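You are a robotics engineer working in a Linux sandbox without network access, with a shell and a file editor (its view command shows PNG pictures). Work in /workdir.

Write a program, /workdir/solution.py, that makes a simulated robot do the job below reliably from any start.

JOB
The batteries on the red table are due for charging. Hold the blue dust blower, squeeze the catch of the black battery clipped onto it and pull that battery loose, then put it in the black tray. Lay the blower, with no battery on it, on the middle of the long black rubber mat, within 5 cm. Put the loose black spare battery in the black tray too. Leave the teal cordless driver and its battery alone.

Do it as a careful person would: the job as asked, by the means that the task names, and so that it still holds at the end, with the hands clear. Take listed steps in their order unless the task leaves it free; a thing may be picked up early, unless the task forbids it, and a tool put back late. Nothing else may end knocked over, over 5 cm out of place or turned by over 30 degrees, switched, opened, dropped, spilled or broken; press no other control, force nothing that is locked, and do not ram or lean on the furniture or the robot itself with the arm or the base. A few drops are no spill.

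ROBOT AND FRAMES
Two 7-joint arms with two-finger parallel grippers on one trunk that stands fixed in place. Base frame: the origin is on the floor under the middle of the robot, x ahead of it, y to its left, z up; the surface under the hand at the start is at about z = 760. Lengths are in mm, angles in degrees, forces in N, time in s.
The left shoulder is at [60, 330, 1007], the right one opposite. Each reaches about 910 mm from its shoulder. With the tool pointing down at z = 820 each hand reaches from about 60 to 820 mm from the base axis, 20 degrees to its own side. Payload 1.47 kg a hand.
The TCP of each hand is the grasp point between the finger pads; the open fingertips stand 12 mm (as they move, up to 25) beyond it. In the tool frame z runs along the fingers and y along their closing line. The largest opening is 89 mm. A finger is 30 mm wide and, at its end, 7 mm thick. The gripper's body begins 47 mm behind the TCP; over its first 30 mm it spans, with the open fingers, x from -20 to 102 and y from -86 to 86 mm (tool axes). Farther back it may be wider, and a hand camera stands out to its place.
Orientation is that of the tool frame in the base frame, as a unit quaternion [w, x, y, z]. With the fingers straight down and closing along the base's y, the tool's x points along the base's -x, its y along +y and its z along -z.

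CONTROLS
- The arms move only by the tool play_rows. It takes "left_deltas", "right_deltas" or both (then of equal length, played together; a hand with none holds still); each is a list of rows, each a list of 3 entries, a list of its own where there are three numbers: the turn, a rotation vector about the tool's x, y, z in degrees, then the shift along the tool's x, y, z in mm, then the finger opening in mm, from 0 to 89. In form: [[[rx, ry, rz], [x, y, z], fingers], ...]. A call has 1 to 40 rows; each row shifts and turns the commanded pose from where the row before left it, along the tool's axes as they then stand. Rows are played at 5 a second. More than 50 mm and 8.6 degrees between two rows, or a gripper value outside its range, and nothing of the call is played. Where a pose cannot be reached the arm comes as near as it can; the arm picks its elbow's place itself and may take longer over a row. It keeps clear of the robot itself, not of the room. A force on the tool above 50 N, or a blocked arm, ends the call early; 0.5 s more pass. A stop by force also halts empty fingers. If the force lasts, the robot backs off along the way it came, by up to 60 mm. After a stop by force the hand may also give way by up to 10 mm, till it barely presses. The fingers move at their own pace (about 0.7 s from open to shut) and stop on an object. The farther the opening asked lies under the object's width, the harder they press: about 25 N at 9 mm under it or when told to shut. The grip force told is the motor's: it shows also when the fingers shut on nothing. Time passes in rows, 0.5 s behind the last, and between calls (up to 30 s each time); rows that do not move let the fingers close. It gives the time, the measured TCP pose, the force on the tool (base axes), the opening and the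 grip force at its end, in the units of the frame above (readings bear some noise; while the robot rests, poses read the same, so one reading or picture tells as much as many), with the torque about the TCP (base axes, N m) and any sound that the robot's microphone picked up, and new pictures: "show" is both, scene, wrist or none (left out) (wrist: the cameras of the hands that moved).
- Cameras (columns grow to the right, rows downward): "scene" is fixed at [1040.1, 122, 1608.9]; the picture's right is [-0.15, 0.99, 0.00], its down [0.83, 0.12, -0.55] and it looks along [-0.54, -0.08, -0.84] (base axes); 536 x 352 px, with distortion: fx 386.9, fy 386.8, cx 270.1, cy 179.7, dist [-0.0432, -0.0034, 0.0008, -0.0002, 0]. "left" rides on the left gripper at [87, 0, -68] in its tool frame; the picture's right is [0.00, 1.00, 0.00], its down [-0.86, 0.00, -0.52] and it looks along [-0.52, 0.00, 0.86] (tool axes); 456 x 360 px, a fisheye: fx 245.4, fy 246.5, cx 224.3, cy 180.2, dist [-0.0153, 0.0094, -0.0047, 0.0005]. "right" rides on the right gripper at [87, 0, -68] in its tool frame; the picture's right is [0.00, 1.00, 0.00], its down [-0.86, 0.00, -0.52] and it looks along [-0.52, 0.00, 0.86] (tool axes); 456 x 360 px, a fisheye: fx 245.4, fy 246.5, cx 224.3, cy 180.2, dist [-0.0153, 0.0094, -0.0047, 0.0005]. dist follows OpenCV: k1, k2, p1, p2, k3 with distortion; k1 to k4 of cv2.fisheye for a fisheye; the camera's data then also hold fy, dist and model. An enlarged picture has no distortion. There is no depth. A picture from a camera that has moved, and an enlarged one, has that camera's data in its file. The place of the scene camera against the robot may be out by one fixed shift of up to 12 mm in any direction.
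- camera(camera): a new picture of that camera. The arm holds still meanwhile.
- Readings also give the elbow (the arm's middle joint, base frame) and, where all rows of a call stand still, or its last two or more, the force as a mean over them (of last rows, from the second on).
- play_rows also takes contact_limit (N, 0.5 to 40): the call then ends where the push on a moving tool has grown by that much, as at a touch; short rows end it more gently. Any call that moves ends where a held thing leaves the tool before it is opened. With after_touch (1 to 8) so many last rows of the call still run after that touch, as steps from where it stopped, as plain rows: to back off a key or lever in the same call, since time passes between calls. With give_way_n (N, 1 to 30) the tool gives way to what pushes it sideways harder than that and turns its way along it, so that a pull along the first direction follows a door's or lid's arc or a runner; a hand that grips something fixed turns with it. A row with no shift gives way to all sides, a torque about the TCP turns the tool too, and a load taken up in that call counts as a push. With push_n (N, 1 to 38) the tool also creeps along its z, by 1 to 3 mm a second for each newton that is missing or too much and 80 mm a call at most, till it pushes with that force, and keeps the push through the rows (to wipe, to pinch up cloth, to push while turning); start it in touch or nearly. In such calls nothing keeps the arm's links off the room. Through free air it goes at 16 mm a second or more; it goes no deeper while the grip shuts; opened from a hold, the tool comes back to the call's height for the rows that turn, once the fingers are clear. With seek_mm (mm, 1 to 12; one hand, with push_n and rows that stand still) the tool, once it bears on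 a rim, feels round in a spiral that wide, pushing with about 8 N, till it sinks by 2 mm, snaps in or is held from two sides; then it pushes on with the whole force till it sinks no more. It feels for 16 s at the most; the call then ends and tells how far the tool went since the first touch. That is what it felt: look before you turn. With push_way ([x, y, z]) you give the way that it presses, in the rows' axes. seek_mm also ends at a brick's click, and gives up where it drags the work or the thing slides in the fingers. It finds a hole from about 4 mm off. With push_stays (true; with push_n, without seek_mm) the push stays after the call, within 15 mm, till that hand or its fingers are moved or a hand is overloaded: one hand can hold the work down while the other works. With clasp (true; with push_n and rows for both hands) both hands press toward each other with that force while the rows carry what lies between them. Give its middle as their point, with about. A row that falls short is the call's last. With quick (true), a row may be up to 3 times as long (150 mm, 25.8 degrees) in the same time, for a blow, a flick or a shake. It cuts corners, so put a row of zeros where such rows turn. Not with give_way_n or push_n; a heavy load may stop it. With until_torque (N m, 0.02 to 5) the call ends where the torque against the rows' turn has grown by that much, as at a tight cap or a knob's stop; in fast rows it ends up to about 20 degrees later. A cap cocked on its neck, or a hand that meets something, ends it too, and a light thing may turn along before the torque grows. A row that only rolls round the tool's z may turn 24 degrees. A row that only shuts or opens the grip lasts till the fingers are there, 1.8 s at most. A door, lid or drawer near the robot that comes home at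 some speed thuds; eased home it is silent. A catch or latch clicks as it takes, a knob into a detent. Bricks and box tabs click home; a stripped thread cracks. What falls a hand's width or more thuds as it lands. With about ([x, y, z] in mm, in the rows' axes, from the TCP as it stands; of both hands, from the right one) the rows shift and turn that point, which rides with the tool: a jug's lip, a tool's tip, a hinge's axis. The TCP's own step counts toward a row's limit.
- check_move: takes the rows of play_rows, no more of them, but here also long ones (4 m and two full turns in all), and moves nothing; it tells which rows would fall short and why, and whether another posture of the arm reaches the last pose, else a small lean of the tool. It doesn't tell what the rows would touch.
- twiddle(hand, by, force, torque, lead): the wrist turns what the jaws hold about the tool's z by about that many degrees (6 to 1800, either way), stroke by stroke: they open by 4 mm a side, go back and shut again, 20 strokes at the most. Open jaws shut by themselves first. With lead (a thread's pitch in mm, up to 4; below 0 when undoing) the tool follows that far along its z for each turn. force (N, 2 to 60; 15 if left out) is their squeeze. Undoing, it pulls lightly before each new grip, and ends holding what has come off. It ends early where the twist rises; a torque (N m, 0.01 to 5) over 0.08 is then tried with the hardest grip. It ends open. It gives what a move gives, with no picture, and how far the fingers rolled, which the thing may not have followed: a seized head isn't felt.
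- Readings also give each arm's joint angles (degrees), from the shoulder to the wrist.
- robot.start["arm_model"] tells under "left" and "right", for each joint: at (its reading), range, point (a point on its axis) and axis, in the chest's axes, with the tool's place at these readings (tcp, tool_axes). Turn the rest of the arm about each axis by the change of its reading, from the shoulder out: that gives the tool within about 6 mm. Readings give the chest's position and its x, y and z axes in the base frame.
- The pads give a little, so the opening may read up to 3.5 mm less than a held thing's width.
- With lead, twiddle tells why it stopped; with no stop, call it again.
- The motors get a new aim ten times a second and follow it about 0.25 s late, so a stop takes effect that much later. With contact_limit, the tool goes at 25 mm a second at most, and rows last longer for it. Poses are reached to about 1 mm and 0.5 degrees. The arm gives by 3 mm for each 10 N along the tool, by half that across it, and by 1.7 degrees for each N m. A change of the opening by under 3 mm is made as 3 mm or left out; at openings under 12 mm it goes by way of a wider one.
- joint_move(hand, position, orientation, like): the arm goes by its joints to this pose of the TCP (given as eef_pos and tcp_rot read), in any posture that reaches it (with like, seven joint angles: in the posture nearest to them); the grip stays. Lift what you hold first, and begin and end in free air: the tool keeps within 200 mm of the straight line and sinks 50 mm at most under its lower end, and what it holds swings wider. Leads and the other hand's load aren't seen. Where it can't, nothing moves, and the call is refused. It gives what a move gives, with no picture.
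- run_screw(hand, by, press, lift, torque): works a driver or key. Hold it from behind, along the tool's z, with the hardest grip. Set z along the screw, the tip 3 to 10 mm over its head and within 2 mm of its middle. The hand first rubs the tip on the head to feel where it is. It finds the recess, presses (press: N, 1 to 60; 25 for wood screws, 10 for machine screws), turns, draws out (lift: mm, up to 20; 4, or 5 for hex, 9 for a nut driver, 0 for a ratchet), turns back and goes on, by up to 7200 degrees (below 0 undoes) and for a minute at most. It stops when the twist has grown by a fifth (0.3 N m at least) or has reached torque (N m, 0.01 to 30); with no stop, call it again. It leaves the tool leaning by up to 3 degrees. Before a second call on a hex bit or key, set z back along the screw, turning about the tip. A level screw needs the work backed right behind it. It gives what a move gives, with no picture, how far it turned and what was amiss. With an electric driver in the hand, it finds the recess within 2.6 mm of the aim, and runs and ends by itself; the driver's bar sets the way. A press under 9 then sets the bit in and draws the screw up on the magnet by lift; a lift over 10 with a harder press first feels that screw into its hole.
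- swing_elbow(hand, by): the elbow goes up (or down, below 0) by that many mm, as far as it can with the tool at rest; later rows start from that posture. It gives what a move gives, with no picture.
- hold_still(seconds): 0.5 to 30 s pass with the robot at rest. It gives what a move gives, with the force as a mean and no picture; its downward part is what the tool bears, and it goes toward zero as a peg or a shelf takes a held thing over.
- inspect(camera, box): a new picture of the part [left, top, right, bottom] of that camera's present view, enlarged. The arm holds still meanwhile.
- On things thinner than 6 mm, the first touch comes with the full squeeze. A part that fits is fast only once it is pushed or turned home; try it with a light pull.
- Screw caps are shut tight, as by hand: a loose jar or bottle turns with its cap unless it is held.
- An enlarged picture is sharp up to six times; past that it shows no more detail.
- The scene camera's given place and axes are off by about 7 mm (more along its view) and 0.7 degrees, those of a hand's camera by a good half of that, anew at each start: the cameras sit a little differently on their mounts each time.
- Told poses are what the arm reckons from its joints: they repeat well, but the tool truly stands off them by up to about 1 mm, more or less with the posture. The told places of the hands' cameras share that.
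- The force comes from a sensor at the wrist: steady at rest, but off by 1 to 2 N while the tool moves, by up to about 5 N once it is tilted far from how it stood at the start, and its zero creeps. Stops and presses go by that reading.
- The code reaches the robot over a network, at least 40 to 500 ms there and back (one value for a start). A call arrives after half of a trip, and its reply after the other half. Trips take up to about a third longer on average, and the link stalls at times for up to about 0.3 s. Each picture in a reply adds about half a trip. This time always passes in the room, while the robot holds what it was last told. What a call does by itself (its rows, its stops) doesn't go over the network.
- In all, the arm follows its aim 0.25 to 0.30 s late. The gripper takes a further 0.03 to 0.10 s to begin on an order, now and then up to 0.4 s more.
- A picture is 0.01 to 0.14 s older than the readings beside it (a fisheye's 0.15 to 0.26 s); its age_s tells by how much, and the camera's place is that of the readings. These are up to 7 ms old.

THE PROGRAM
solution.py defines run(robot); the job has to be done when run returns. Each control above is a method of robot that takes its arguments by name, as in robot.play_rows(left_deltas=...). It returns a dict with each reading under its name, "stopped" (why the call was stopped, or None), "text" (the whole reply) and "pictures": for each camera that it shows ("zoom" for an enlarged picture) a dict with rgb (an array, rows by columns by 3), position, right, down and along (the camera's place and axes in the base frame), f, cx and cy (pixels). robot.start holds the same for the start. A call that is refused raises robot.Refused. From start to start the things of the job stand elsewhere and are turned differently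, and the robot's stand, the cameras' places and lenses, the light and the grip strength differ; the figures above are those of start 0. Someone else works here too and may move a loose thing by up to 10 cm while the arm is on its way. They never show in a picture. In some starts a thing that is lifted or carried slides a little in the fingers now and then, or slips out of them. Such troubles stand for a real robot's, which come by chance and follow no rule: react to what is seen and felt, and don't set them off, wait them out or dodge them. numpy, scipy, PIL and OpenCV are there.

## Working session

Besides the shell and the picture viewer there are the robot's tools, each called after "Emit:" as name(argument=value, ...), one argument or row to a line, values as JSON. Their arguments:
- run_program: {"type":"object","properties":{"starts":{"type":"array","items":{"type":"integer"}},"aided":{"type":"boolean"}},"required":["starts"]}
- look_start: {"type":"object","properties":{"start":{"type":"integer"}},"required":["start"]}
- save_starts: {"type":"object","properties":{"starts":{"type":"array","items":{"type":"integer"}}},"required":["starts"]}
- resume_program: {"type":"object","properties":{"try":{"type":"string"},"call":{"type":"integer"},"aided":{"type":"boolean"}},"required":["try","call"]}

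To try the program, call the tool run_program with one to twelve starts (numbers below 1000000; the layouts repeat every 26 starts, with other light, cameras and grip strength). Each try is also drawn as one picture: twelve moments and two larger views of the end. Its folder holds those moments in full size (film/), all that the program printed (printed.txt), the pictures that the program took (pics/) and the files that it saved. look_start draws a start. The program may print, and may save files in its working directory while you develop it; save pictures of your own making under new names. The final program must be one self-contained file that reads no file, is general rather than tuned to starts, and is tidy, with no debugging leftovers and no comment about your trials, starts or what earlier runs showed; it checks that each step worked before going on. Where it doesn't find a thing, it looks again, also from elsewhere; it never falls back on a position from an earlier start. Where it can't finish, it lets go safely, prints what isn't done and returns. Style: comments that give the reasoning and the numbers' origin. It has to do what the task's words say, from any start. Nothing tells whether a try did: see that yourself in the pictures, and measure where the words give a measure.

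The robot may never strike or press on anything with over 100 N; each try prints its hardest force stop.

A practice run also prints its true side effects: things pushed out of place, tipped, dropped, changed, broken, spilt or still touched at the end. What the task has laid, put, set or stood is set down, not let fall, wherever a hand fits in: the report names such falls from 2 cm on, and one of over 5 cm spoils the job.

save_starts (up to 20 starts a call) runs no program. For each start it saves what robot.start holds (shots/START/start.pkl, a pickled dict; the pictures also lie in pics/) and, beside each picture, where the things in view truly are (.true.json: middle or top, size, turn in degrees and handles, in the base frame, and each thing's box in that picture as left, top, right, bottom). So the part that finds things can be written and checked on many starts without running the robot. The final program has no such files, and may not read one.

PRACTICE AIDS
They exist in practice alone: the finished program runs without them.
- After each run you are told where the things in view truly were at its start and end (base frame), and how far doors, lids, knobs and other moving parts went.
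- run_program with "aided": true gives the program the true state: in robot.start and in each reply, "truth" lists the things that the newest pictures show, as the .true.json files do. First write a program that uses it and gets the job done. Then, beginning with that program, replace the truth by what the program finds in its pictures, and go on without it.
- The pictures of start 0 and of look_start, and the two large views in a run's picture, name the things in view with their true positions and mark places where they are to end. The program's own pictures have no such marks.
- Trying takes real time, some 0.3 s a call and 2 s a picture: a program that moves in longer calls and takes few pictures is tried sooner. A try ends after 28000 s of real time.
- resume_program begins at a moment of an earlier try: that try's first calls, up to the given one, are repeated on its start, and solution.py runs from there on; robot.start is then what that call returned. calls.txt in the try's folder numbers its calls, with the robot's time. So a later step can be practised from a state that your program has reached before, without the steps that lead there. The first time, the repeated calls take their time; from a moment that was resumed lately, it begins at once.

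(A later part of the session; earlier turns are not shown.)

```bash
cd /workdir; wc -l src/*; cut -c1-190 runs/018_start14/log.txt | grep -v 'TRUTH blower batt' | sed -e 's/ z\[[^]]*\]//g' -e 's/ q\[.*//' | head -220
```

```text
  206 src/p1_shapes.py
   96 src/p2_view.py
  237 src/p3_find.py
  167 src/p4_arm.py
  431 src/p5_job.py
 1137 total
> survey(2)
    TRUTH dust blower [700.0, 264.0, 836.0] h-8.0 tilt0
    TRUTH rubber bench mat [585.0, 215.0, 761.0] h4.0 tilt0
    TRUTH spare battery pack [740.0, 25.0, 777.0] h253.0 tilt0
  jump(right, <430.0 -380.0 1150.0 h90.0>, [4.3, -18.3, -9.3, 105.1, -2.9, 93.0, -94.8]) = None | t2.7 <430.0 -380.0 1150.2 h90.2> F[-0.2, 0.3, 0.0] gap
  jump(left, <560.0 250.0 1150.0 h90.0>, [12.6, 8.7, -4.1, 76.2, 0.6, 95.2, 98.7]) = None | t8.4 <560.4 250.7 1150.1 h90.0> F[-0.1, -0.1, 0.0] gap88.7 q
  LOOK 0
  mount_error([.]) = [-2.6, -2.5, -2.9]
  find_blower() = <738.9 225.9 763.0 h-7.5 z>
  find_rectangle([250.0, 85.0, 1.5], [[<738.9 225.9 763.0 h-7.5 z>, [array(420, 3), array(92, 3), array(98, 3), array(128, 3) ..6]]]) = <586.5 211.4 761.5 h3.9 z>
  find_batteries(761.5, [[250, -550], [960, 500]]) = [<737.5 22.3 778.5 h-108.2 z>] cpu2.9
  find_batteries(909.0, [[674.9, 161.9], [802.9, 289.9]]) = [<748.8 219.8 926.0 h-8.1 z>]
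  jump(left, <430.0 380.0 1150.0 h90.0>, [-3.6, -18.1, -3.2, 105.1, -1.0, 92.9, 83.3]) = None | t15.1 <429.7 380.5 1149.8 h90.0> F[0.0, -0.2, -0.2] gap8
    TRUTH ticket tray [470.0, -120.0, 777.0] h0.0 tilt0
  jump(right, <430.0 -60.0 1150.0 h90.0>, [28.5, -1.7, 7.4, 88.6, 0.2, 93.0, -54.1]) = None | t17.9 <430.4 -61.2 1149.9 h89.8> F[0.2, 0.3, -0.2] gap88.
  LOOK 1
  mount_error([.]) = [0.0, 2.6, -1.5]
  find_rectangle([130.0, 95.0, 17.5], [[<586.5 211.4 761.5 h3.9 z>, [array(110, 3)]]]) = <469.4 -120.4 777.5 h-0.2 z>
  find_batteries(761.5, [[250, -550], [960, 500]]) = [<737.7 23.3 778.5 h-104.5 z>] cpu2.0
  find_batteries(909.0, [[674.9, 161.9], [802.9, 289.9]]) = []
    TRUTH axial fan [720.0, -201.0, 771.0] h20.0 tilt0
  jump(right, <564.2 -77.9 1150.0 h90.0>, [22.3, 24.2, 6.9, 54.5, -2.9, 101.4, -62.0]) = None | t23.2 <564.4 -78.9 1150.7 h89.9> F[0.2, 0.2, -0.1] gap8
  LOOK 2
  mount_error([., .]) = [-0.3, 2.2, -2.6]
  find_batteries(761.5, [[250, -550], [960, 500]]) = [<739.0 22.5 778.5 h-106.5 z>] cpu2.1
  find_batteries(909.0, [[674.9, 161.9], [802.9, 289.9]]) = []
  find_clutter([., ., .], <586.5 211.4 761.5 h3.9 z>, [[<738.9 225.9 763.0 h-7.5 z>, [array(420, 3), array(92, 3), array(98, 3), array(128, 3) ..6]], [<469.4 -120.4 777.5 h-0.2 z>, [array(70
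survey = None cpu10.1
> carry_blower(<544.0 173.5 763.0 h-14.0 z>)
  > hold_blower()
      TRUTH axial fan [510.0, -320.0, 771.0] h15.0 tilt0
    jump(right, <430.0 -380.0 1150.0 h90.0>, [4.3, -18.3, -9.3, 105.1, -2.9, 93.0, -94.8]) = None | t29.8 <430.8 -378.8 1150.2 h90.2> F[0.0, -0.1, -0.
    jump(left, <627.5 197.2 1090.0 h-75.5>, [6.3, -3.8, 18.5, 132.1, -126.8, 52.1, 52.1]) = None | t33.6 <627.8 197.4 1089.6 h-75.4> F[0.5, 0.9, 0.7] ga
    grip(left, 70.0) = None | t35.1 <627.9 197.6 1089.7 h-75.4> F[0.6, 0.9, 0.7] gap69.9
    move(left, <627.5 197.2 885.0 h-75.5>, touch=4) = True | t44.2 <627.0 196.1 885.6 h-75.4> F[0.5, 0.8, 0.9] gap69.9
    LOOK 3
    find_blower(<738.9 225.9 763.0 h-7.5 z>) = <743.7 234.4 763.0 h-5.5 z>
    > pinch(<678.3 213.9 885.0 h-75.5>)
      move(left, <663.8 210.2 885.0 h-75.5>, step=10, touch=3) = True | t47.6 <664.7 210.5 884.5 h-75.7> F[0.3, 0.9, 0.6] gap69.9
        STOP stopped in row 11 (left hand): the force on the tool changed by as much as was asked; the commanded pose now lies on the
      move(left, <692.9 217.7 885.0 h-75.5>, step=2, touch=3) = False | t50.8 <679.7 214.7 884.3 h-75.8> F[-0.6, 0.8, 1.3] gap69.9
      move(left, <676.8 214.0 885.0 h-75.8>) = True | t51.9 <677.3 213.6 885.1 h-75.7> F[0.7, 0.9, 0.7] gap69.9
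      grip(left, 0) = None | t53.7 <675.9 212.7 885.9 h-76.0> F[-2.1, 0.0, 2.7] gap48.1
    pinch = True
  hold_blower = None
    TRUTH dust blower [699.0, 263.0, 843.0] h-8.0 tilt2
  move(left, <675.9 212.7 899.0 h-76.0>, step=4) = True | t55.5 <676.3 213.3 894.5 h-75.9> F[0.5, 0.8, -10.8] gap48.1
    TRUTH dust blower [653.0, 251.0, 852.0] h-9.0 tilt0
  move(left, <626.6 200.3 899.0 h-77.6>, step=10) = True | t57.8 <626.3 200.5 900.4 h-77.5> F[0.6, 0.8, -10.7] gap48.1
    TRUTH dust blower [605.0, 237.0, 850.0] h-11.0 tilt0
  move(left, <577.3 188.0 899.0 h-79.1>, step=10) = True | t60.2 <577.9 187.6 899.2 h-78.7> F[0.5, 0.9, -10.7] gap48.1
    TRUTH dust blower [557.0, 225.0, 851.0] h-13.0 tilt0
  move(left, <527.9 175.6 899.0 h-80.7>, step=10) = True | t63.1 <527.9 176.1 899.8 h-80.9> F[0.7, 0.9, -10.6] gap48.1
    TRUTH dust blower [509.0, 211.0, 849.0] h-14.0 tilt1
  move(left, <478.6 163.3 899.0 h-82.2>, step=10) = True | t65.3 <478.9 163.4 898.6 h-82.1> F[0.7, 1.0, -10.6] gap48.1
    TRUTH dust blower [508.0, 211.0, 836.0] h-14.0 tilt0
  move(left, <478.6 163.3 883.0 h-82.2>, step=2, touch=14) = True | t67.8 <478.1 162.6 885.2 h-82.1> F[-3.0, 1.8, -4.5] gap48.1
carry_blower = None
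> unclip()
  jump(right, <570.1 54.8 1112.0 h69.2>, [22.5, 22.4, 6.0, 72.1, 28.3, 74.5, -49.9]) = None | t70.7 <570.5 53.7 1112.7 h69.1> F[-0.9, -0.5, 0.0] g
  LOOK 4
  mount_error([., ., .]) = [0.5, 2.0, -0.9]
  find_batteries(909.0, [[480.0, 109.5], [608.0, 237.5]]) = [<554.5 163.9 926.0 h-14.2 z>]
  > close_in(right, Grip(<559.9 160.7 942.6 h69.0> w73), <554.5 163.9 926.0 h-14.2 z>)
    grip(right, 89.0) = None | t74.1 <570.1 54.5 1111.7 h69.1> F[-1.2, -0.7, 0.3] gap88.7
      TRUTH axial fan [720.0, -201.0, 771.0] h20.0 tilt0
    move(right, <565.6 102.5 1035.8 h69.0>, touch=4) = True | t78.6 <565.2 103.1 1036.1 h68.7> F[-0.5, -0.5, 0.4] gap88.7
    LOOK 5
    battery_near(<554.5 163.9 926.0 h-14.2 z>, 909.0, [<739.0 22.5 778.5 h-106.5 z>]) = <555.5 163.6 926.0 h-14.2 z>
      TRUTH dust blower [510.0, 210.0, 836.0] h-14.0 tilt0
    move(right, <563.2 136.5 980.7 h68.9>, touch=4) = True | t82.9 <563.6 136.9 980.9 h69.4> F[-0.8, -0.7, 0.3] gap88.7
    LOOK 6
    battery_near(<555.5 163.6 926.0 h-14.2 z>, 909.0, [<739.0 22.5 778.5 h-106.5 z>]) = <555.7 164.1 926.0 h-14.7 z>
    move(right, <561.6 154.5 952.8 h68.4>, touch=4) = True | t86.0 <561.6 154.0 953.0 h68.4> F[-0.9, -0.4, 0.3] gap88.7
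    move(right, <561.0 160.8 942.6 h68.4>, step=2, touch=3) = True | t88.3 <560.9 160.3 942.0 h68.2> F[-0.7, -0.5, 0.1] gap88.7
    grip(right, 0) = None | t90.1 <558.5 160.9 943.7 h68.8> F[-7.8, -4.0, 4.5] gap72.8
  close_in = [<555.7 164.1 926.0 h-14.7 z>, True]
  move(right, <558.5 160.9 963.7 h68.8>, step=1.5, touch=25) = True | t93.8 <561.5 160.5 961.7 h68.3> F[-0.7, -0.2, -1.9] gap72.8
  move(right, <558.5 160.9 988.7 h68.8>, step=5, touch=10) = True | t96.0 <558.4 160.6 989.1 h68.8> F[-1.0, -0.5, -1.9] gap72.8
unclip = <555.6 163.8 971.4 h-14.7 z> cpu1.0
> stow(right, <555.6 163.8 971.4 h-14.7 z>)
  choose_slot(right, <555.6 163.8 971.4 h-14.7 z>) = <424.4 -120.3 780.0 h-14.7 z>
  > carry_battery(right, <555.6 163.8 971.4 h-14.7 z>, <424.4 -120.3 780.0 h-14.7 z>)
    move(right, <558.4 160.6 989.1 h68.8>, step=5, touch=8) = True | t97.6 <558.4 160.7 988.3 h68.8> F[-0.9, -0.7, -1.8] gap72.8
      TRUTH axial fan [510.0, -320.0, 771.0] h15.0 tilt0
      TRUTH axial fan [720.0, -201.0, 771.0] h20.0 tilt0
    move(right, <549.7 141.7 961.8 h68.8>, <540.9 122.7 961.8 h68.8>, <532.2 103.8 961.8 h68.8>, <523.4 84.8 961.8 h68.8 z[-
  carry_battery = True
    STOP stopped in row 24 (right hand): the force on the tool changed by as much as was asked; the commanded pose now lies on th
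    TRUTH axial fan [510.0, -320.0, 771.0] h15.0 tilt0
    TRUTH axial fan [720.0, -201.0, 771.0] h20.0 tilt0
  move(right, <427.2 -123.5 789.7 h68.7>, step=2, touch=3) = False | t120.8 <427.7 -124.5 797.8 h68.8> F[-0.1, -0.7, -0.4] gap72.8
    TRUTH axial fan [510.0, -320.0, 771.0] h15.0 tilt0
    TRUTH axial fan [720.0, -201.0, 771.0] h20.0 tilt0
  grip(right, 89.0) = None | t122.5 <427.8 -124.5 797.7 h68.8> F[-0.7, -0.6, -0.1] gap88.7
    TRUTH axial fan [510.0, -320.0, 771.0] h15.0 tilt0
    TRUTH axial fan [720.0, -201.0, 771.0] h20.0 tilt0
  move(right, <427.8 -124.5 857.7 h68.8>, step=10, touch=8) = True | t125.9 <428.1 -124.9 857.6 h68.6> F[-0.7, -0.2, 0.3] gap88.7
    TRUTH axial fan [510.0, -320.0, 771.0] h15.0 tilt0
    TRUTH axial fan [720.0, -201.0, 771.0] h20.0 tilt0
  move(right, <428.1 -124.9 1090.0 h68.6>) = True | t128.0 <427.3 -125.4 1089.6 h68.7> F[-0.6, -0.3, -0.1] gap88.7
  TRUTH axial fan [510.0, -320.0, 771.0] h15.0 tilt0
  TRUTH axial fan [720.0, -201.0, 771.0] h20.0 tilt0
  LOOK 7
  mount_error([., ., ., .]) = [-0.2, 2.2, -1.6]
  find_rectangle([130.0, 95.0, 17.5], [[<586.5 211.4 761.5 h3.9 z>, [array(110, 3)]]]) = <468.1 -119.8 777.5 h-0.1 z>
  battery_near(<424.4 -120.3 780.0 h-14.7 z>, 761.5, [<739.0 22.5 778.5 h-106.5 z>]) = <421.5 -121.0 778.5 h-14.1 z>
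  in_tray(<421.5 -121.0 778.5 h-14.1 z>) = True
stow = True
> lay_blower()
  > carry_blower(<604.2 192.3 763.0 h-14.0 z>)
      TRUTH dust blower [510.0, 211.0, 849.0] h-14.0 tilt0
      TRUTH axial fan [510.0, -320.0, 771.0] h15.0 tilt0
      TRUTH axial fan [720.0, -201.0, 771.0] h20.0 tilt0
    move(left, <478.7 162.9 899.0 h-82.4>, step=4) = True | t130.8 <479.0 163.0 898.3 h-82.3> F[0.6, 1.0, -8.7] gap48.1
      TRUTH dust blower [540.0, 219.0, 849.0] h-14.0 tilt0
      TRUTH axial fan [510.0, -320.0, 771.0] h15.0 tilt0
      TRUTH axial fan [720.0, -201.0, 771.0] h20.0 tilt0
    move(left, <508.8 172.3 899.0 h-82.4>, step=10) = True | t132.6 <509.3 171.8 898.4 h-82.4> F[0.8, 0.8, -8.4] gap48.1
      TRUTH dust blower [570.0, 230.0, 850.0] h-14.0 tilt0
      TRUTH axial fan [510.0, -320.0, 771.0] h15.0 tilt0
      TRUTH axial fan [720.0, -201.0, 771.0] h20.0 tilt0
    move(left, <538.9 181.7 899.0 h-82.4>, step=10) = True | t134.3 <538.8 182.7 899.0 h-82.3> F[0.7, 1.1, -8.5] gap48.1
      TRUTH dust blower [570.0, 229.0, 836.0] h-14.0 tilt0
      TRUTH axial fan [510.0, -320.0, 771.0] h15.0 tilt0
      TRUTH axial fan [720.0, -201.0, 771.0] h20.0 tilt0
    move(left, <538.9 181.7 883.0 h-82.4>, step=2, touch=14) = True | t137.1 <539.2 181.9 885.2 h-82.4> F[-0.7, 1.9, -1.4] gap48.1
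  carry_blower = None
  > release_blower()
      TRUTH axial fan [510.0, -320.0, 771.0] h15.0 tilt0
      TRUTH axial fan [720.0, -201.0, 771.0] h20.0 tilt0
    grip(left, 80.0) = None | t140.0 <538.8 181.8 884.2 h-82.4> F[0.7, 0.9, 1.0] gap80.0
      TRUTH axial fan [510.0, -320.0, 771.0] h15.0 tilt0
      TRUTH axial fan [720.0, -201.0, 771.0] h20.0 tilt0
    move(left, <484.3 174.6 882.9 h-82.4>, step=10, touch=8) = True | t143.3 <485.0 174.5 881.6 h-82.4> F[0.7, 1.0, 0.9] gap80.0
  release_blower = None
  > survey(2)
      TRUTH axial fan [510.0, -320.0, 771.0] h15.0 tilt0
    jump(right, <430.0 -380.0 1150.0 h90.0>, [4.3, -18.3, -9.3, 105.1, -2.9, 93.0, -94.8]) = None | t146.0 <429.7 -379.4 1149.7 h90.2> F[0.4, 0.1, -0.5
    move(left, <485.1 174.6 1090.0 h-82.4>) = True | t149.0 <485.4 173.1 1089.1 h-82.4> F[0.6, 0.9, 0.7] gap80.0
    grip(left, 89.0) = None | t151.3 <485.1 173.1 1089.7 h-82.4> F[0.6, 0.9, 0.9] gap88.7
    jump(left, <560.0 250.0 1150.0 h90.0>, [12.6, 8.7, -4.1, 76.2, 0.6, 95.2, 98.7]) = None | t154.9 <560.1 250.0 1150.1 h90.2> F[0.1, 0.0, -0.1] gap88
    LOOK 8
    mount_error([., .]) = [-2.9, -2.5, -2.8]
    find_blower() = <604.2 190.3 763.0 h-14.1 z>
    find_rectangle([250.0, 85.0, 1.5], [[<604.2 190.3 763.0 h-14.1 z>, [array(420, 3), array(92, 3), array(98, 3), array(128, 3) ..6]]]) = <584.7 212.1 761.5 h4.2 z>
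    find_batteries(761.5, [[250, -550], [960, 500]]) = [<737.6 22.1 778.5 h-108.6 z>, <419.6 -128.0 778.5 h-15.0 z>] cpu1.9
    find_batteries(909.0, [[540.2, 126.3], [668.2, 254.3]]) = []
    jump(left, <430.0 380.0 1150.0 h90.0>, [-3.6, -18.1, -3.2, 105.1, -1.0, 92.9, 83.3]) = None | t161.1 <430.0 378.7 1150.4 h90.2> F[0.1, 0.0, 0.0] ga
    jump(right, <430.0 -60.0 1150.0 h90.0>, [28.5, -1.7, 7.4, 88.6, 0.2, 93.0, -54.1]) = None | t163.1 <429.8 -58.3 1149.3 h89.8> F[0.4, 0.1, -0.4] g
    LOOK 9
    find_rectangle([130.0, 95.0, 17.5], [[<584.7 212.1 761.5 h4.2 z>, [array(110, 3)]]]) = <469.0 -121.2 777.5 h0.1 z>
    find_batteries(761.5, [[250, -550], [960, 500]]) = [<737.1 22.5 778.5 h-104.5 z>, <421.5 -122.4 778.5 h-11.3 z>] cpu2.6
    find_batteries(909.0, [[540.2, 126.3], [668.2, 254.3]]) = []
      TRUTH axial fan [720.0, -201.0, 771.0] h20.0 tilt0
    jump(right, <564.2 -77.9 1150.0 h90.0>, [22.3, 24.2, 6.9, 54.5, -2.9, 101.4, -62.0]) = None | t169.7 <563.6 -77.5 1149.8 h90.2> F[-0.1, 0.1, -0.4] 
    LOOK 10
    find_batteries(761.5, [[250, -550], [960, 500]]) = [<738.6 22.7 778.5 h-105.6 z>, <421.9 -121.7 778.5 h-16.8 z>] cpu1.9
    find_batteries(909.0, [[540.2, 126.3], [668.2, 254.3]]) = []
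    find_clutter([., ., .], <584.7 212.1 761.5 h4.2 z>, [[<604.2 190.3 763.0 h-14.1 z>, [array(420, 3), array(92, 3), array(98, 3), array(128, 3) ..6]], [<469.0 -121.2 777.5 h0.1 z>, [array(
  survey = None cpu9.4
lay_blower = None cpu9.4
> gather(2)
  in_tray(<738.6 22.7 778.5 h-105.6 z>) = False
  in_tray(<421.9 -121.7 778.5 h-16.8 z>) = True
  > pick(<738.6 22.7 778.5 h-105.6 z>)
    choose_grip(<738.6 22.7 778.5 h-105.6 z>) = [right, Grip(<729.2 20.6 794.7 h-15.6> w73), [74.2, 78.3, -54.8, 88.7, 36.4, -6.0, 43.1]]
    jump(right, <633.3 23.6 1090.0 h-15.6>, [106.0, 50.6, -85.3, 107.0, 29.8, 16.5, 32.4]) = None | t176.8 <632.9 23.7 1089.7 h-16.1> F[0.8, 0.8, 
    > close_in(right, Grip(<729.2 20.6 794.7 h-15.6> w73), <738.6 22.7 778.5 h-105.6 z>)
      grip(right, 89.0) = None | t178.1 <633.0 23.8 1089.6 h-15.9> F[0.9, 0.7, 0.0] gap88.7
      move(right, <633.3 23.6 848.5 h-15.6>, touch=4) = True | t188.8 <633.5 22.3 848.8 h-15.2> F[0.6, 0.8, 0.2] gap88.7
      LOOK 11
      battery_near(<738.6 22.7 778.5 h-105.6 z>, 761.5, [<421.9 -121.7 778.5 h-16.8 z>]) = <738.4 24.5 778.5 h-106.0 z>
      move(right, <689.8 23.9 816.7 h-16.0>, touch=4) = True | t193.3 <689.2 24.1 816.6 h-16.1> F[1.0, 1.1, 0.2] gap88.7
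      LOOK 12
      battery_near(<738.4 24.5 778.5 h-106.0 z>, 761.5, [<421.9 -121.7 778.5 h-16.8 z>]) = <739.0 23.9 778.5 h-107.5 z>
      move(right, <719.1 22.8 800.6 h-17.5>, touch=4) = True | t196.6 <719.4 23.5 801.2 h-16.9> F[1.0, 0.7, 0.2] gap88.7
      move(right, <729.5 22.1 794.7 h-17.5>, step=2, touch=3) = True | t199.0 <729.2 21.4 794.8 h-17.5> F[1.2, 0.5, 0.2] gap88.7
        TRUTH spare battery pack [741.0, 22.0, 777.0] h253.0 tilt0
      grip(right, 0) = None | t200.7 <729.1 21.9 795.0 h-17.8> F[1.1, 2.2, 2.4] gap78.1
      grip(right, 89.0) = None | t202.2 <729.1 21.8 794.0 h-17.8> F[1.0, 0.8, 0.2] gap88.7
      move(right, <633.7 28.2 848.5 h-17.5>, touch=8) = True | t207.6 <634.0 28.4 848.9 h-17.8> F[1.0, 0.9, 0.4] gap88.7
    close_in = [<739.0 23.9 778.5 h-107.5 z>, False]
    choose_grip(<739.0 23.9 778.5 h-107.5 z>) = [right, Grip(<736.2 22.1 800.3 h72.5> w52), [20.9, 58.5, 10.4, 62.7, -9.5, 40.5, -39.8]]
    move(right, <634.0 28.4 1090.0 h-17.8>) = True | t210.2 <634.0 29.2 1090.0 h-17.8> F[1.2, 0.7, 0.1] gap88.7
    jump(right, <688.3 -6.7 1090.0 h72.5>, [19.6, 36.1, 13.0, 53.3, -6.5, 72.2, -41.2]) = None | t213.5 <687.7 -7.1 1089.9 h72.5> F[0.3, 0.0, 0.2] g
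    > close_in(right, Grip(<736.2 22.1 800.3 h72.5> w52), <739.0 23.9 778.5 h-107.5 z>)
      grip(right, 72.0) = None | t215.1 <687.7 -6.8 1089.9 h72.5> F[0.4, 0.0, -0.1] gap72.0
      move(right, <706.0 2.4 904.2 h72.5>, touch=4) = True | t223.4 <705.7 2.5 904.2 h72.5> F[0.4, 0.0, 0.4] gap72.0
      LOOK 13
      battery_near(<739.0 23.9 778.5 h-107.5 z>, 761.5, [<421.9 -121.7 778.5 h-16.8 z>]) = <740.6 22.1 778.5 h-107.0 z>
      move(right, <725.6 12.2 842.8 h73.0>, touch=4) = True | t227.8 <725.5 13.1 843.6 h72.9> F[0.2, 0.0, 0.1] gap72.0
      LOOK 14
      battery_near(<740.6 22.1 778.5 h-107.0 z>, 761.5, [<421.9 -121.7 778.5 h-16.8 z>]) = <740.5 22.2 778.5 h-107.0 z>
      move(right, <734.5 18.2 811.6 h73.0>, touch=4) = True | t230.8 <734.5 18.2 810.9 h73.0> F[0.3, 0.2, 0.0] gap72.0
      move(right, <737.8 20.4 800.3 h73.0>, step=2, touch=3) = True | t232.9 <737.7 20.5 800.7 h73.0> F[0.3, 0.1, 0.2] gap72.0
      grip(right, 0) = None | t234.7 <738.0 20.3 800.9 h73.0> F[0.8, 0.4, 0.2] gap55.3
    close_in = [<740.5 22.2 778.5 h-107.0 z>, True]
  pick = [right, <740.5 22.2 778.5 h-107.0 z>] cpu1.2
  > stow(right, <740.5 22.2 778.5 h-107.0 z>)
    choose_slot(right, <740.5 22.2 778.5 h-107.0 z>) = <534.0 -121.1 780.0 h178.0 z>
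    > carry_battery(right, <740.5 22.2 778.5 h-107.0 z>, <534.0 -121.1 780.0 h178.0 z>)
        TRUTH spare battery pack [743.0, 22.0, 895.0] h253.0 tilt0
      move(right, <738.0 20.3 918.4 h73.0>, step=5, touch=8) = True | t240.9 <738.7 20.6 918.2 h73.0> F[0.5, 0.0, -1.9] gap55.3
        TRUTH spare battery pack [534.0, -123.0, 823.0] h177.0 tilt0
        TRUTH axial fan [510.0, -320.0, 771.0] h15.0 tilt0
        TRUTH axial fan [720.0, -201.0, 771.0] h20.0 tilt0
      move(right, <719.0 7.6 942.4 h66.2>, <700.1 -5.1 942.4 h59.3>, <681.2 -17.8 942.4 h52.5>, <662.3 -30.4 942.4 h45.7 z[0.33,
    carry_battery = True
      STOP stopped in row 24 (right hand): the force on the tool changed by as much as was asked; the commanded pose now lies on th
      TRUTH spare battery pack [534.0, -123.0, 780.0] h178.0 tilt1
      TRUTH axial fan [510.0, -320.0, 771.0] h15.0 tilt0
      TRUTH axial fan [720.0, -201.0, 771.0] h20.0 tilt0
    move(right, <531.5 -119.2 794.4 h-2.0>, step=2, touch=3) = False | t260.7 <531.8 -119.8 804.3 h-1.6> F[1.2, 0.3, -1.9] gap55.3
      TRUTH spare battery pack [534.0, -123.0, 780.0] h177.0 tilt0
      TRUTH axial fan [510.0, -320.0, 771.0] h15.0 tilt0
      TRUTH axial fan [720.0, -201.0, 771.0] h20.0 tilt0
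    grip(right, 75.3) = None | t262.5 <531.4 -119.7 803.8 h-1.6> F[1.0, 0.6, 0.0] gap75.6
      TRUTH axial fan [510.0, -320.0, 771.0] h15.0 tilt0
      TRUTH axial fan [720.0, -201.0, 771.0] h20.0 tilt0
```

View /workdir/runs/018_start14/film.png

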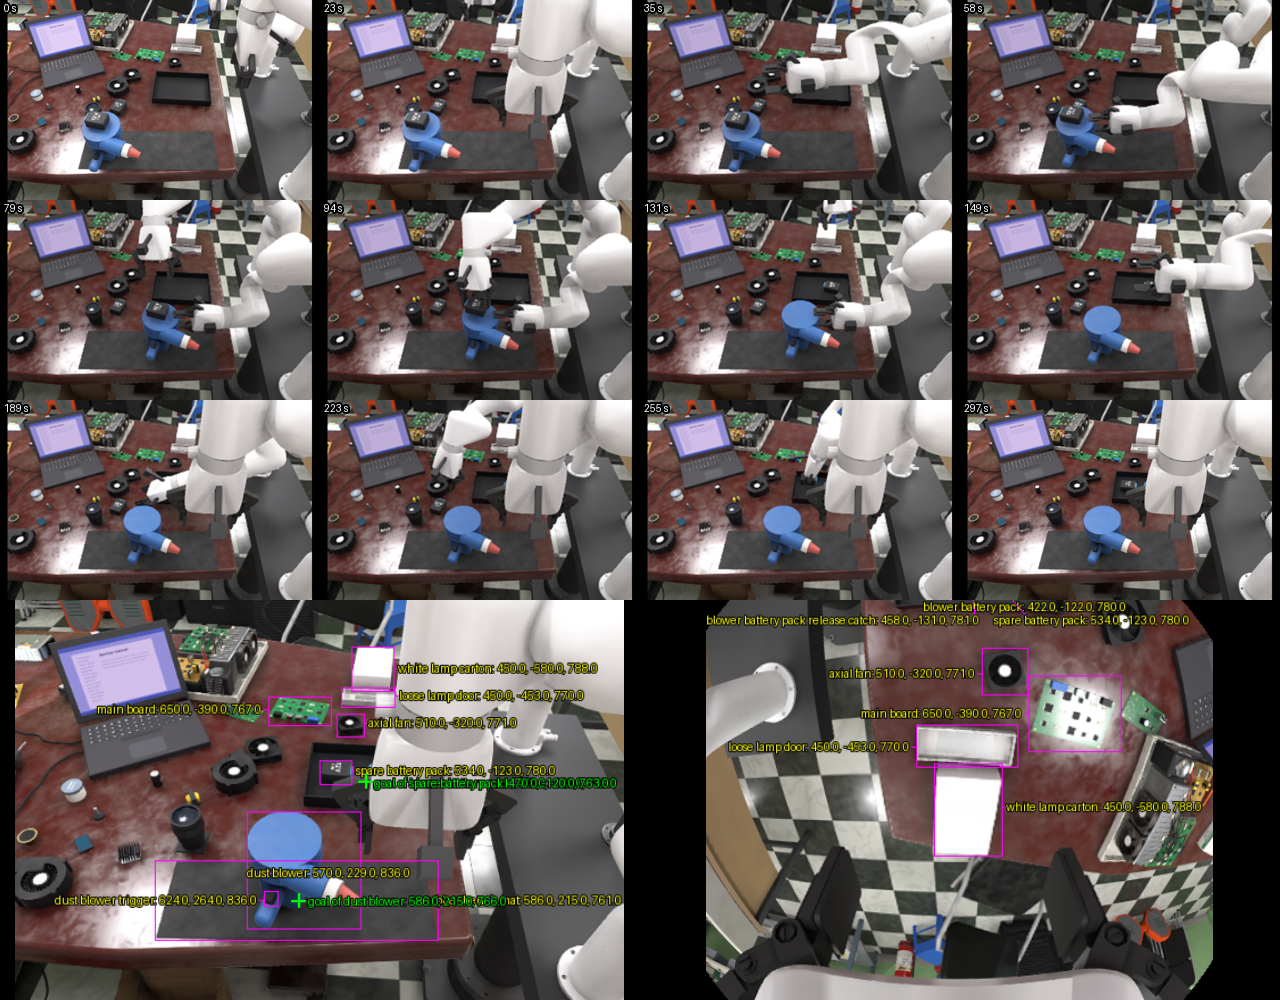

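```bash
cd /workdir; ls; ls dev src runs | head -100; wc -l src/*.py; cat dev/build.sh; cat dev/tail.py
```

```text
dev
pics
runs
shots
solution.py
src
start0
dev:
a1.py
build.sh
cam.py
data.py
e1.py
e2.py
e3.py
e4.py
e5.py
e6.py
e7.py
e8.py
e9.py
fing.py
grid.py
h.py
ik1.py
ik2.py
ik3.py
ik4.py
l2.py
lib0.py
list.py
m.png
mont.py
sheet.py
sheet0.png
sheet12.png
sheet18.png
sheet24.png
sheet6.png
show.py
stats.py
t_bat.py
t_bl.py
t_cal.py
t_lab.py
t_ov.py
t_rect.py
t_seed.py
t_tray.py
tail.py
tmpl.py
top.npy
wire.py

runs:
003_start14
003_start22
003_start4
003_start9
004_start1
005_start4
006_start4
007_start4
008_start4
009_start4
010_start4
011_start4
012_start4
013_start4
014_start4
015_start0
015_start1
016_start10
016_start12
016_start13
016_start2
016_start3
016_start5
016_start6
016_start7
016_start8
016_start9
017_start11
017_start14
017_start15
017_start16
017_start17
017_start18
017_start19
017_start20
017_start21
017_start22
017_start25
017_start4
018_start14

src:
p1_shapes.py
p2_view.py
p3_find.py
p4_arm.py
p5_job.py
  206 src/p1_shapes.py
   96 src/p2_view.py
  237 src/p3_find.py
  167 src/p4_arm.py
  431 src/p5_job.py
 1137 total
#!/bin/sh
cd /workdir; cat src/p[1-5]*.py $* > solution.py; python -c "import solution" && wc -l solution.py


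# ======== development tail
import sys, pickle, time, traceback
_LOG=[]; _DATA=[]; _T={}; _H={}
def _f(v):
    if isinstance(v,Grip): return 'Grip(%s w%d)'%(_f(v.pose),v.width)
    if isinstance(v,Pose): return '<%.1f %.1f %.1f h%.1f z%s>'%(*v.p,v.heading,'' if v.R[2,2]>.9999 else np.round(v.R[:,2],2).tolist())
    if isinstance(v,Arm): return v.side
    if isinstance(v,(list,tuple)): return '['+', '.join(_f(x) for x in v[:4])+(' ..%d'%len(v) if len(v)>4 else '')+']'
    if isinstance(v,np.ndarray): return str(np.round(v,1).tolist()) if v.size<9 else 'array%s'%(v.shape,)
    if isinstance(v,float): return '%.1f'%v
    if v is None or isinstance(v,(int,bool,str,np.bool_)): return str(v)
    return '.'
_depth=[0]
def _log(s): _LOG.append('  '*_depth[0]+s)
def _trace(owner,name,enter=False,extra=None):
    fn=owner[name] if isinstance(owner,dict) else getattr(owner,name)
    def w(*a,**k):
        head=name+'('+', '.join([_f(x) for x in a if _f(x)!='.']+['%s=%s'%(n,_f(x)) for n,x in k.items()])+')'
        if enter: _log('> '+head)
        _depth[0]+=1; t=time.process_time()
        try: r=fn(*a,**k)
        finally: _depth[0]-=1
        t=time.process_time()-t
        _log((name if enter else head)+' = '+_f(r)+(extra(a[0]) if extra else '')+(' cpu%.1f'%t if t>1 else '')); return r
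    if isinstance(owner,dict): owner[name]=w
    else: setattr(owner,name,w)
_arm=lambda a:' | t%s %s F%s gap%s q%s'%(a.readings['clock'],_f(a.pose),a.readings[a.side+'_ft_force'],a.gap,a.joints.round().astype(int).tolist())
for _n in('move','grip','jump'): _trace(Arm,_n,extra=_arm)
for _n in('survey','hold_blower','pinch','carry_blower','release_blower','lay_blower','close_in','unclip','pick','stow','gather','let_go','carry_battery'): _trace(Job,_n,True)
for _n in('choose_grip','choose_slot','in_tray'): _trace(Job,_n)
for _n in('find_blower','find_rectangle','find_batteries','battery_near','mount_error','find_clutter'): _trace(globals(),_n)
class _Spy:
    def __init__(s,r): s.r=r; s.start=r.start; s.Refused=r.Refused; s.last=dict(r.start)
    def __getattr__(s,n):
        def call(**k):
            try: o=getattr(s.r,n)(**k)
            except s.Refused as e: _log('REFUSED %s %s'%(n,e)); raise
            if o.get('stopped'): _log('STOP '+o['stopped'][:120])
            if o.get('sound'): _log('SOUND %s'%o['sound'])
            for t in o.pop('truth',None) or []:
                if 'size' in t and 'centre' in t:
                    _T[t['name']]=t; k2=(t['centre'],t['yaw'],t['tilt']); old=_H.get(t['name'])
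                    if old is None or np.abs(np.array(old[0])-k2[0]).max()>1.5 or abs(old[1]-k2[1])>1.5 or old[2]!=k2[2]:
                        if old is not None or any(w in t['name'] for w in('dust','battery','tray','mat')): _log('TRUTH %s %s h%s tilt%s'%(t['name'],k2[0],k2[1]+90,k2[2]))
                        _H[t['name']]=k2
            s.last.update(o)
            if n=='camera': _DATA.append(dict(tag=str(len(_DATA)),hand=k['camera'],pic=o['pictures'][k['camera']],truth=dict(_T),read={a:b for a,b in s.last.items() if a.startswith(('left','right'))})); _log('LOOK %d'%(len(_DATA)-1))
            return o
        return call
_run=run
def run(robot):
    try: _run(_Spy(robot))
    except Exception: _log(traceback.format_exc()); print(traceback.format_exc()[-400:])
    finally:
        open('log.txt','w').write('\n'.join(_LOG)+'\n'); pickle.dump(_DATA,open('data.pkl','wb'))
```

```bash
cd /workdir; cat src/p1_shapes.py src/p2_view.py
```

```text
"""Unclip the dust blower's battery, put it and the spare in the tray, lay the blower mid-mat.

The left hand pinches the blower by its round fan housing; the right hand squeezes the battery end
to end, which presses the catch, and pulls it up.  Everything is found with the two hand cameras by
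fitting its known shape to the pictures.  Lengths are in mm, angles in degrees, forces in N.
"""
import functools
import itertools
import math
from typing import NamedTuple

import cv2
import numpy as np
from scipy.ndimage import maximum_filter1d
from scipy.spatial import cKDTree
from scipy.spatial.transform import Rotation

X, Y, Z = np.eye(3)


class Trouble(Exception):
    """A step did not work; the text says why."""


# ---------------------------------------------------------------------------------- geometry

class Pose(NamedTuple):
    """A place `p` and axes `R` (as columns) in the base frame."""
    p: np.ndarray
    R: np.ndarray

    def out(self, points):
        """Points given in this frame, in the base frame."""
        return np.asarray(points, float) @ self.R.T + self.p

    def into(self, points):
        """Points given in the base frame, in this frame."""
        return (np.asarray(points, float) - self.p) @ self.R

    def shifted(self, by):
        return Pose(self.p + by, self.R)

    def back(self, distance):
        """The tool's pose drawn back along its fingers."""
        return self.shifted(-distance * self.R[:, 2])

    def at_height(self, z):
        return self.shifted((z - self.p[2]) * Z)

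    def following(self, old, new):
        """Where this pose goes if it rides on a thing that moves from `old` to `new`."""
        return Pose(new.out(old.into(self.p)), new.R @ old.R.T @ self.R)

    @property
    def heading(self):
        return math.degrees(math.atan2(self.R[1, 0], self.R[0, 0]))


def unit(v):
    return v / np.linalg.norm(v)


def turn(axis, degrees):
    """The rotation matrix for an angle, or a stack of them for an array of angles."""
    return Rotation.from_rotvec(np.multiply.outer(degrees, axis), degrees=True).as_matrix()


def axes(z, x):
    """Axes with this z, and with their x as near to `x` as can be."""
    z = unit(z)
    x = unit(x - z * (x @ z))
    return np.column_stack([x, np.cross(z, x), z])


def flattened(R):
    """The axes, turned by the least that sets one of them upright."""
    k = np.abs(R[2]).argmax()
    return Rotation.align_vectors(Z * np.sign(R[2, k]), R[:, k])[0].as_matrix() @ R


def level(x, y, z, heading):
    return Pose(np.array([x, y, z], float), turn(Z, heading))


def apart(a, b):
    """The distance and the angle between two poses."""
    return np.linalg.norm(a.p - b.p), math.degrees(Rotation.from_matrix(a.R.T @ b.R).magnitude())


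def ramp(value, zero, one):
    return np.clip((value - zero) / (one - zero), 0, 1)


def grid(*ticks):
    return np.stack(np.meshgrid(*ticks, indexing="ij"), -1).reshape(-1, len(ticks))


def box(low, high, step=8):
    """Points on the surface of a box."""
    points = grid(*[np.linspace(a, b, math.ceil((b - a) / step) + 1) for a, b in zip(low, high)])
    return points[(np.isclose(points, low) | np.isclose(points, high)).any(1)]


def rod(a, b, radius, step=8):
    """Points on the surface of a cylinder from `a` to `b`."""
    a, b = np.array(a, float), np.array(b, float)
    length = np.linalg.norm(b - a)
    points = box((-radius, -radius, 0), (radius, radius, length), step)
    across = points[:, :2]
    across *= (np.abs(across).max(1) / np.linalg.norm(across, axis=1).clip(1e-6))[:, None]
    return Pose(a, axes(b - a, X + Y + Z)).out(points)


def best_fit(score, start, spread, rounds=10, count=60):
    """Cross-entropy search near `start`.  `score` rates rows of parameters; gives (best, score)."""
    draw = np.random.default_rng(0)
    best = mean = np.array(start, float)
    shape = np.diag(np.square(spread, dtype=float))
    for _ in range(rounds):
        rows = np.vstack([best, draw.multivariate_normal(mean, shape, count)])
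        scores = score(rows)
        elite = rows[np.argsort(-scores)[:count // 6]]
        shape = 0.25 * shape + 0.75 * (elite - mean).T @ (elite - mean) / len(elite)
        best, mean = elite[0], elite.mean(0)
    return best, scores.max()


# ------------------------------------------------------------------------------------ shapes
# Sizes are measured on the things themselves.  Each has its x along its length and its z up.

TABLE = 760.0
SHEET = 3.0                                # the thickness of the mat and of the tray's floor
MAT = np.array([250, 85, 1.5])             # half sizes, about the middle
TRAY = np.array([130, 95, 17.5])
TRAY_WALL = 5.0
RIM = TABLE + 2 * TRAY[2]
BATTERY = np.array([34, 26, 17.0])         # the catch stands 5 mm out of its +x end
CATCH = 5.0

# The blower stands on its motor, with the flat fan housing on top and the battery on that.  Its
# origin is on the mat under the housing's centre; x is where the battery's catch points.
BLOWER_FOOT = TABLE + SHEET
HOUSING_RADIUS, HOUSING_THICKNESS, HOUSING_MIDDLE = 64.0, 48.0, 122.0
BLOWER_BLUE = [rod((0, 0, 98), (0, 0, 146), HOUSING_RADIUS - 1, 12),
               rod((0, 0, 77), (0, 0, 98), 42, 20),                  # neck
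               box((-35, -35, 2), (35, 35, 77), 20),                 # motor, less its rounded edges
               rod((0, 35, 57), (0, 117, 57), 14, 10),               # handle, with the trigger
               rod((-13, 40, 117), (-89, 56, 117), 23, 12)]          # root of the nozzle
BLOWER = BLOWER_BLUE + [rod((-89, 56, 117), (-153, 70, 117), 22, 12)]
BLOWER_MIDDLE = np.array([-43.5, 28.6, 0])     # of its outline, nozzle and handle included
SEAT = np.array([12, -7, 163.0])               # the middle of the battery while it is clipped on


def half_height(turns):
    """How far a battery's middle is over its lowest corner, for one or many sets of its axes."""
    return np.abs(turns[..., 2, :]) @ BATTERY


def fingertip(gap):
    """How far the fingertips stand beyond the TCP: their links swing them out as they shut."""
    return float(np.interp(gap, [0, 52, 73, 89], [25, 22.3, 17.6, 12]))


def jaw_parts(gap):
    """The gripper's fingers and body as boxes in the tool frame."""
    h, tip = gap / 2, fingertip(gap)
    finger = [box((-15, h, -20), (15, h + 8, tip), 5),
              box((-12, h, -35), (12, h + 16, -20)),                 # knuckle
              box((-10, h, -48), (10, h + 32, -35)),                 # links
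              box((-10, h, -75), (10, h + 44, -48))]
    return finger + [part * [1, -1, 1] for part in finger] + [box((-25, -50, -145), (25, 50, -42), 12)]


def hand_points(gap):
    return np.vstack(jaw_parts(gap) + [box((25, -22, -92), (108, 22, -52), 10),        # camera
                                       box((-57, -18, -115), (-25, 18, -77), 12),      # connector
                                       box((-45, -45, -250), (45, 45, -145), 18)])     # wrist


def tray_walls():
    """Points on the tray's walls, in its frame."""
    return np.vstack([points[(np.abs(points[:, :2]) > half[:2] - 0.1).any(1)]
                      for half in (TRAY, TRAY - [TRAY_WALL, TRAY_WALL, 0])
                      for points in [box(-half, half, 5)]])


def draw_label():
    """The print on a battery's top, "12 V" over "2 Ah": 4.15 px a mm, +x up, +y to the left."""
    label = np.zeros((240, 240), np.float32)
    letters = [("1", 14, (78, 53), (50, 29)), ("2", 14, (78, 94), (50, 35)), ("V", 14, (78, 145), (50, 45)),
               ("2", 9, (138, 79), (35, 24)), ("A", 9, (138, 111), (35, 30)), ("h", 9, (137, 142), (36, 22))]
    for letter, stroke, (top, left), (height, width) in letters:
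        ink = np.zeros((120, 120), np.uint8)
        cv2.putText(ink, letter, (15, 90), cv2.FONT_HERSHEY_SIMPLEX, 3, 255, stroke)
        x, y, w, h = cv2.boundingRect(ink)
        label[top:top + height, left:left + width] = cv2.resize(ink[y:y + h, x:x + w], (width, height))
    return label / 255


LABEL = draw_label()


def label_ink(points, blur):
    """How white a battery's top is at points in its frame, when blurred by so many mm."""
    rows, columns = np.int32([122, 120] - 4.15 * points[:, :2]).clip(0, 239).T
    return cv2.GaussianBlur(LABEL, (0, 0), 4.15 * blur)[rows, columns]


# ---------------------------------------------------------------------------------- pictures

class View:
    """A hand camera's picture without its fisheye distortion, and maps of its colours (0 to 1)."""

    FOCAL, WIDTH, HEIGHT = 245.0, 720, 520         # keeps the middle's scale and nearly all the field

    def __init__(self, picture, tool, gap):
        self.tool, self.gap = tool, gap
        self.told = Pose(np.array(picture["position"], float),
                         np.column_stack([picture[key] for key in ("right", "down", "along")]))
        self.eye = self.told
        self.centre = np.array([self.WIDTH, self.HEIGHT]) / 2
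        lens = [[picture["f"], 0, picture["cx"]], [0, picture["fy"], picture["cy"]], [0, 0, 1]]
        flat = [[self.FOCAL, 0, self.centre[0]], [0, self.FOCAL, self.centre[1]], [0, 0, 1]]
        source = cv2.fisheye.initUndistortRectifyMap(
            np.array(lens), np.array(picture["dist"], float), np.eye(3), np.array(flat),
            (self.WIDTH, self.HEIGHT), cv2.CV_32FC1)
        rgb = cv2.GaussianBlur(picture["rgb"].astype(np.float32), (0, 0), 0.6)      # against grain
        rgb = cv2.remap(rgb, *source, cv2.INTER_LINEAR, borderValue=(-1, -1, -1))
        self.inside = rgb.min(2) >= 0

        # Ratios of colours hardly depend on the light.  Redness is within 0.12 of zero on black
        # things, over 0.2 on the table, and under -0.3 on the blower and the catches.  Blue
        # exceeds green by 0.7 of that on the blower, but only by 0.3 on a catch.
        log = np.log(rgb.clip(0) + 8)
        self.light = log.mean(2)
        redness = log[..., 0] - log[..., 1:].mean(2)
        hue = (log[..., 2] - log[..., 1]) / (-redness).clip(0.1)
        bright = ramp(self.light, math.log(110), math.log(150))
        self.blue = ramp(redness, -0.15, -0.3) * ramp(hue, 0.4, 0.55)
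        self.cyan = ramp(redness, -0.2, -0.5) * ramp(hue, 0.55, 0.35) * ramp(hue, -0.1, 0.1)
        self.black = ramp(np.abs(redness), 0.22, 0.1) * (1 - bright)
        self.table = np.maximum(ramp(redness, 0.1, 0.22), bright * ramp(redness, -0.15, -0.08))
        self.vivid = self.light + 2.5 * np.abs(redness)    # rises from a black thing to anything else
        self.correct(np.zeros(3))

    def correct(self, offset):
        """Moves the camera by its mount's error (tool axes) and marks what the hand leaves free."""
        self.eye = self.told.shifted(self.tool.R @ offset)
        hand = cv2.dilate(self.cover(self.tool, jaw_parts(self.gap)), np.ones((5, 5)))
        self.free = (self.inside & (hand == 0)).astype(np.float32)

    def pixels(self, points):
        seen = self.eye.into(points)
        return self.centre + self.FOCAL * seen[..., :2] / seen[..., 2:].clip(1e-3)

    def ray(self, pixel):
        return unit(self.eye.R @ np.append(pixel - self.centre, self.FOCAL))

    def sample(self, points, *maps):
        """The maps' values where the points show; zero off the picture."""
        where = self.pixels(points).clip(-9, 9999).astype(np.float32)
        values = [cv2.remap(m, where, None, cv2.INTER_LINEAR) for m in maps]
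        return values if len(maps) > 1 else values[0]

    def cover(self, pose, parts):
        """The mask of a thing that is made of convex parts."""
        mask = np.zeros((self.HEIGHT, self.WIDTH), np.uint8)
        for part in parts:
            points = pose.out(part)
            points = points[self.eye.into(points)[:, 2] > 10]
            if len(points):
                corners = cv2.convexHull(np.int32(self.pixels(points) * 8))
                cv2.fillConvexPoly(mask, corners, 1, shift=3)
        return mask

    def from_above(self, region, z, step, *maps):
        """The maps on a level plane, rows along x and columns along y; and each cell's place."""
        xs, ys = (np.arange(low, high, step) for low, high in region.T)
        places = grid(xs, ys, [z]).reshape(len(xs), len(ys), 3)
        return self.sample(places, *maps), places


def mount_error(views):
    """How far a hand's camera sits from its told place, from how its open fingers show in it."""
    # The fingers stay put in the pictures while the room behind them changes, so the mean of
    # several pictures has them dark on a brighter ground.
    view = views[-1]
    light = np.mean([v.light for v in views], 0)
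    h, tip = view.gap / 2, fingertip(view.gap)
    edges = [((15, h + 7, -18), (15, h + 7, tip - 3), Y), ((15, h + 2, tip), (15, h + 5, tip), Z),
             ((12, h, tip), (-12, h, tip), unit(Z - Y)), ((-15, h, tip - 3), (-15, h, -14), -Y)]
    lines = [(np.linspace(a, b, 12) * side, way * side)
             for a, b, way in edges for side in ([1, 1, 1], [1, -1, 1])]
    inner, outer = (np.vstack([line + s * way for line, way in lines]) for s in (-0.8, 0.8))

    def score(offsets):
        shift = (view.eye.p - view.told.p) @ view.tool.R - offsets[:, None]
        step = (view.sample(view.tool.out(outer + shift), light)
                - view.sample(view.tool.out(inner + shift), light))
        return np.tanh(2 * step).mean(1)

    return best_fit(score, np.zeros(3), [4, 4, 4], rounds=12, count=300)[0]
```

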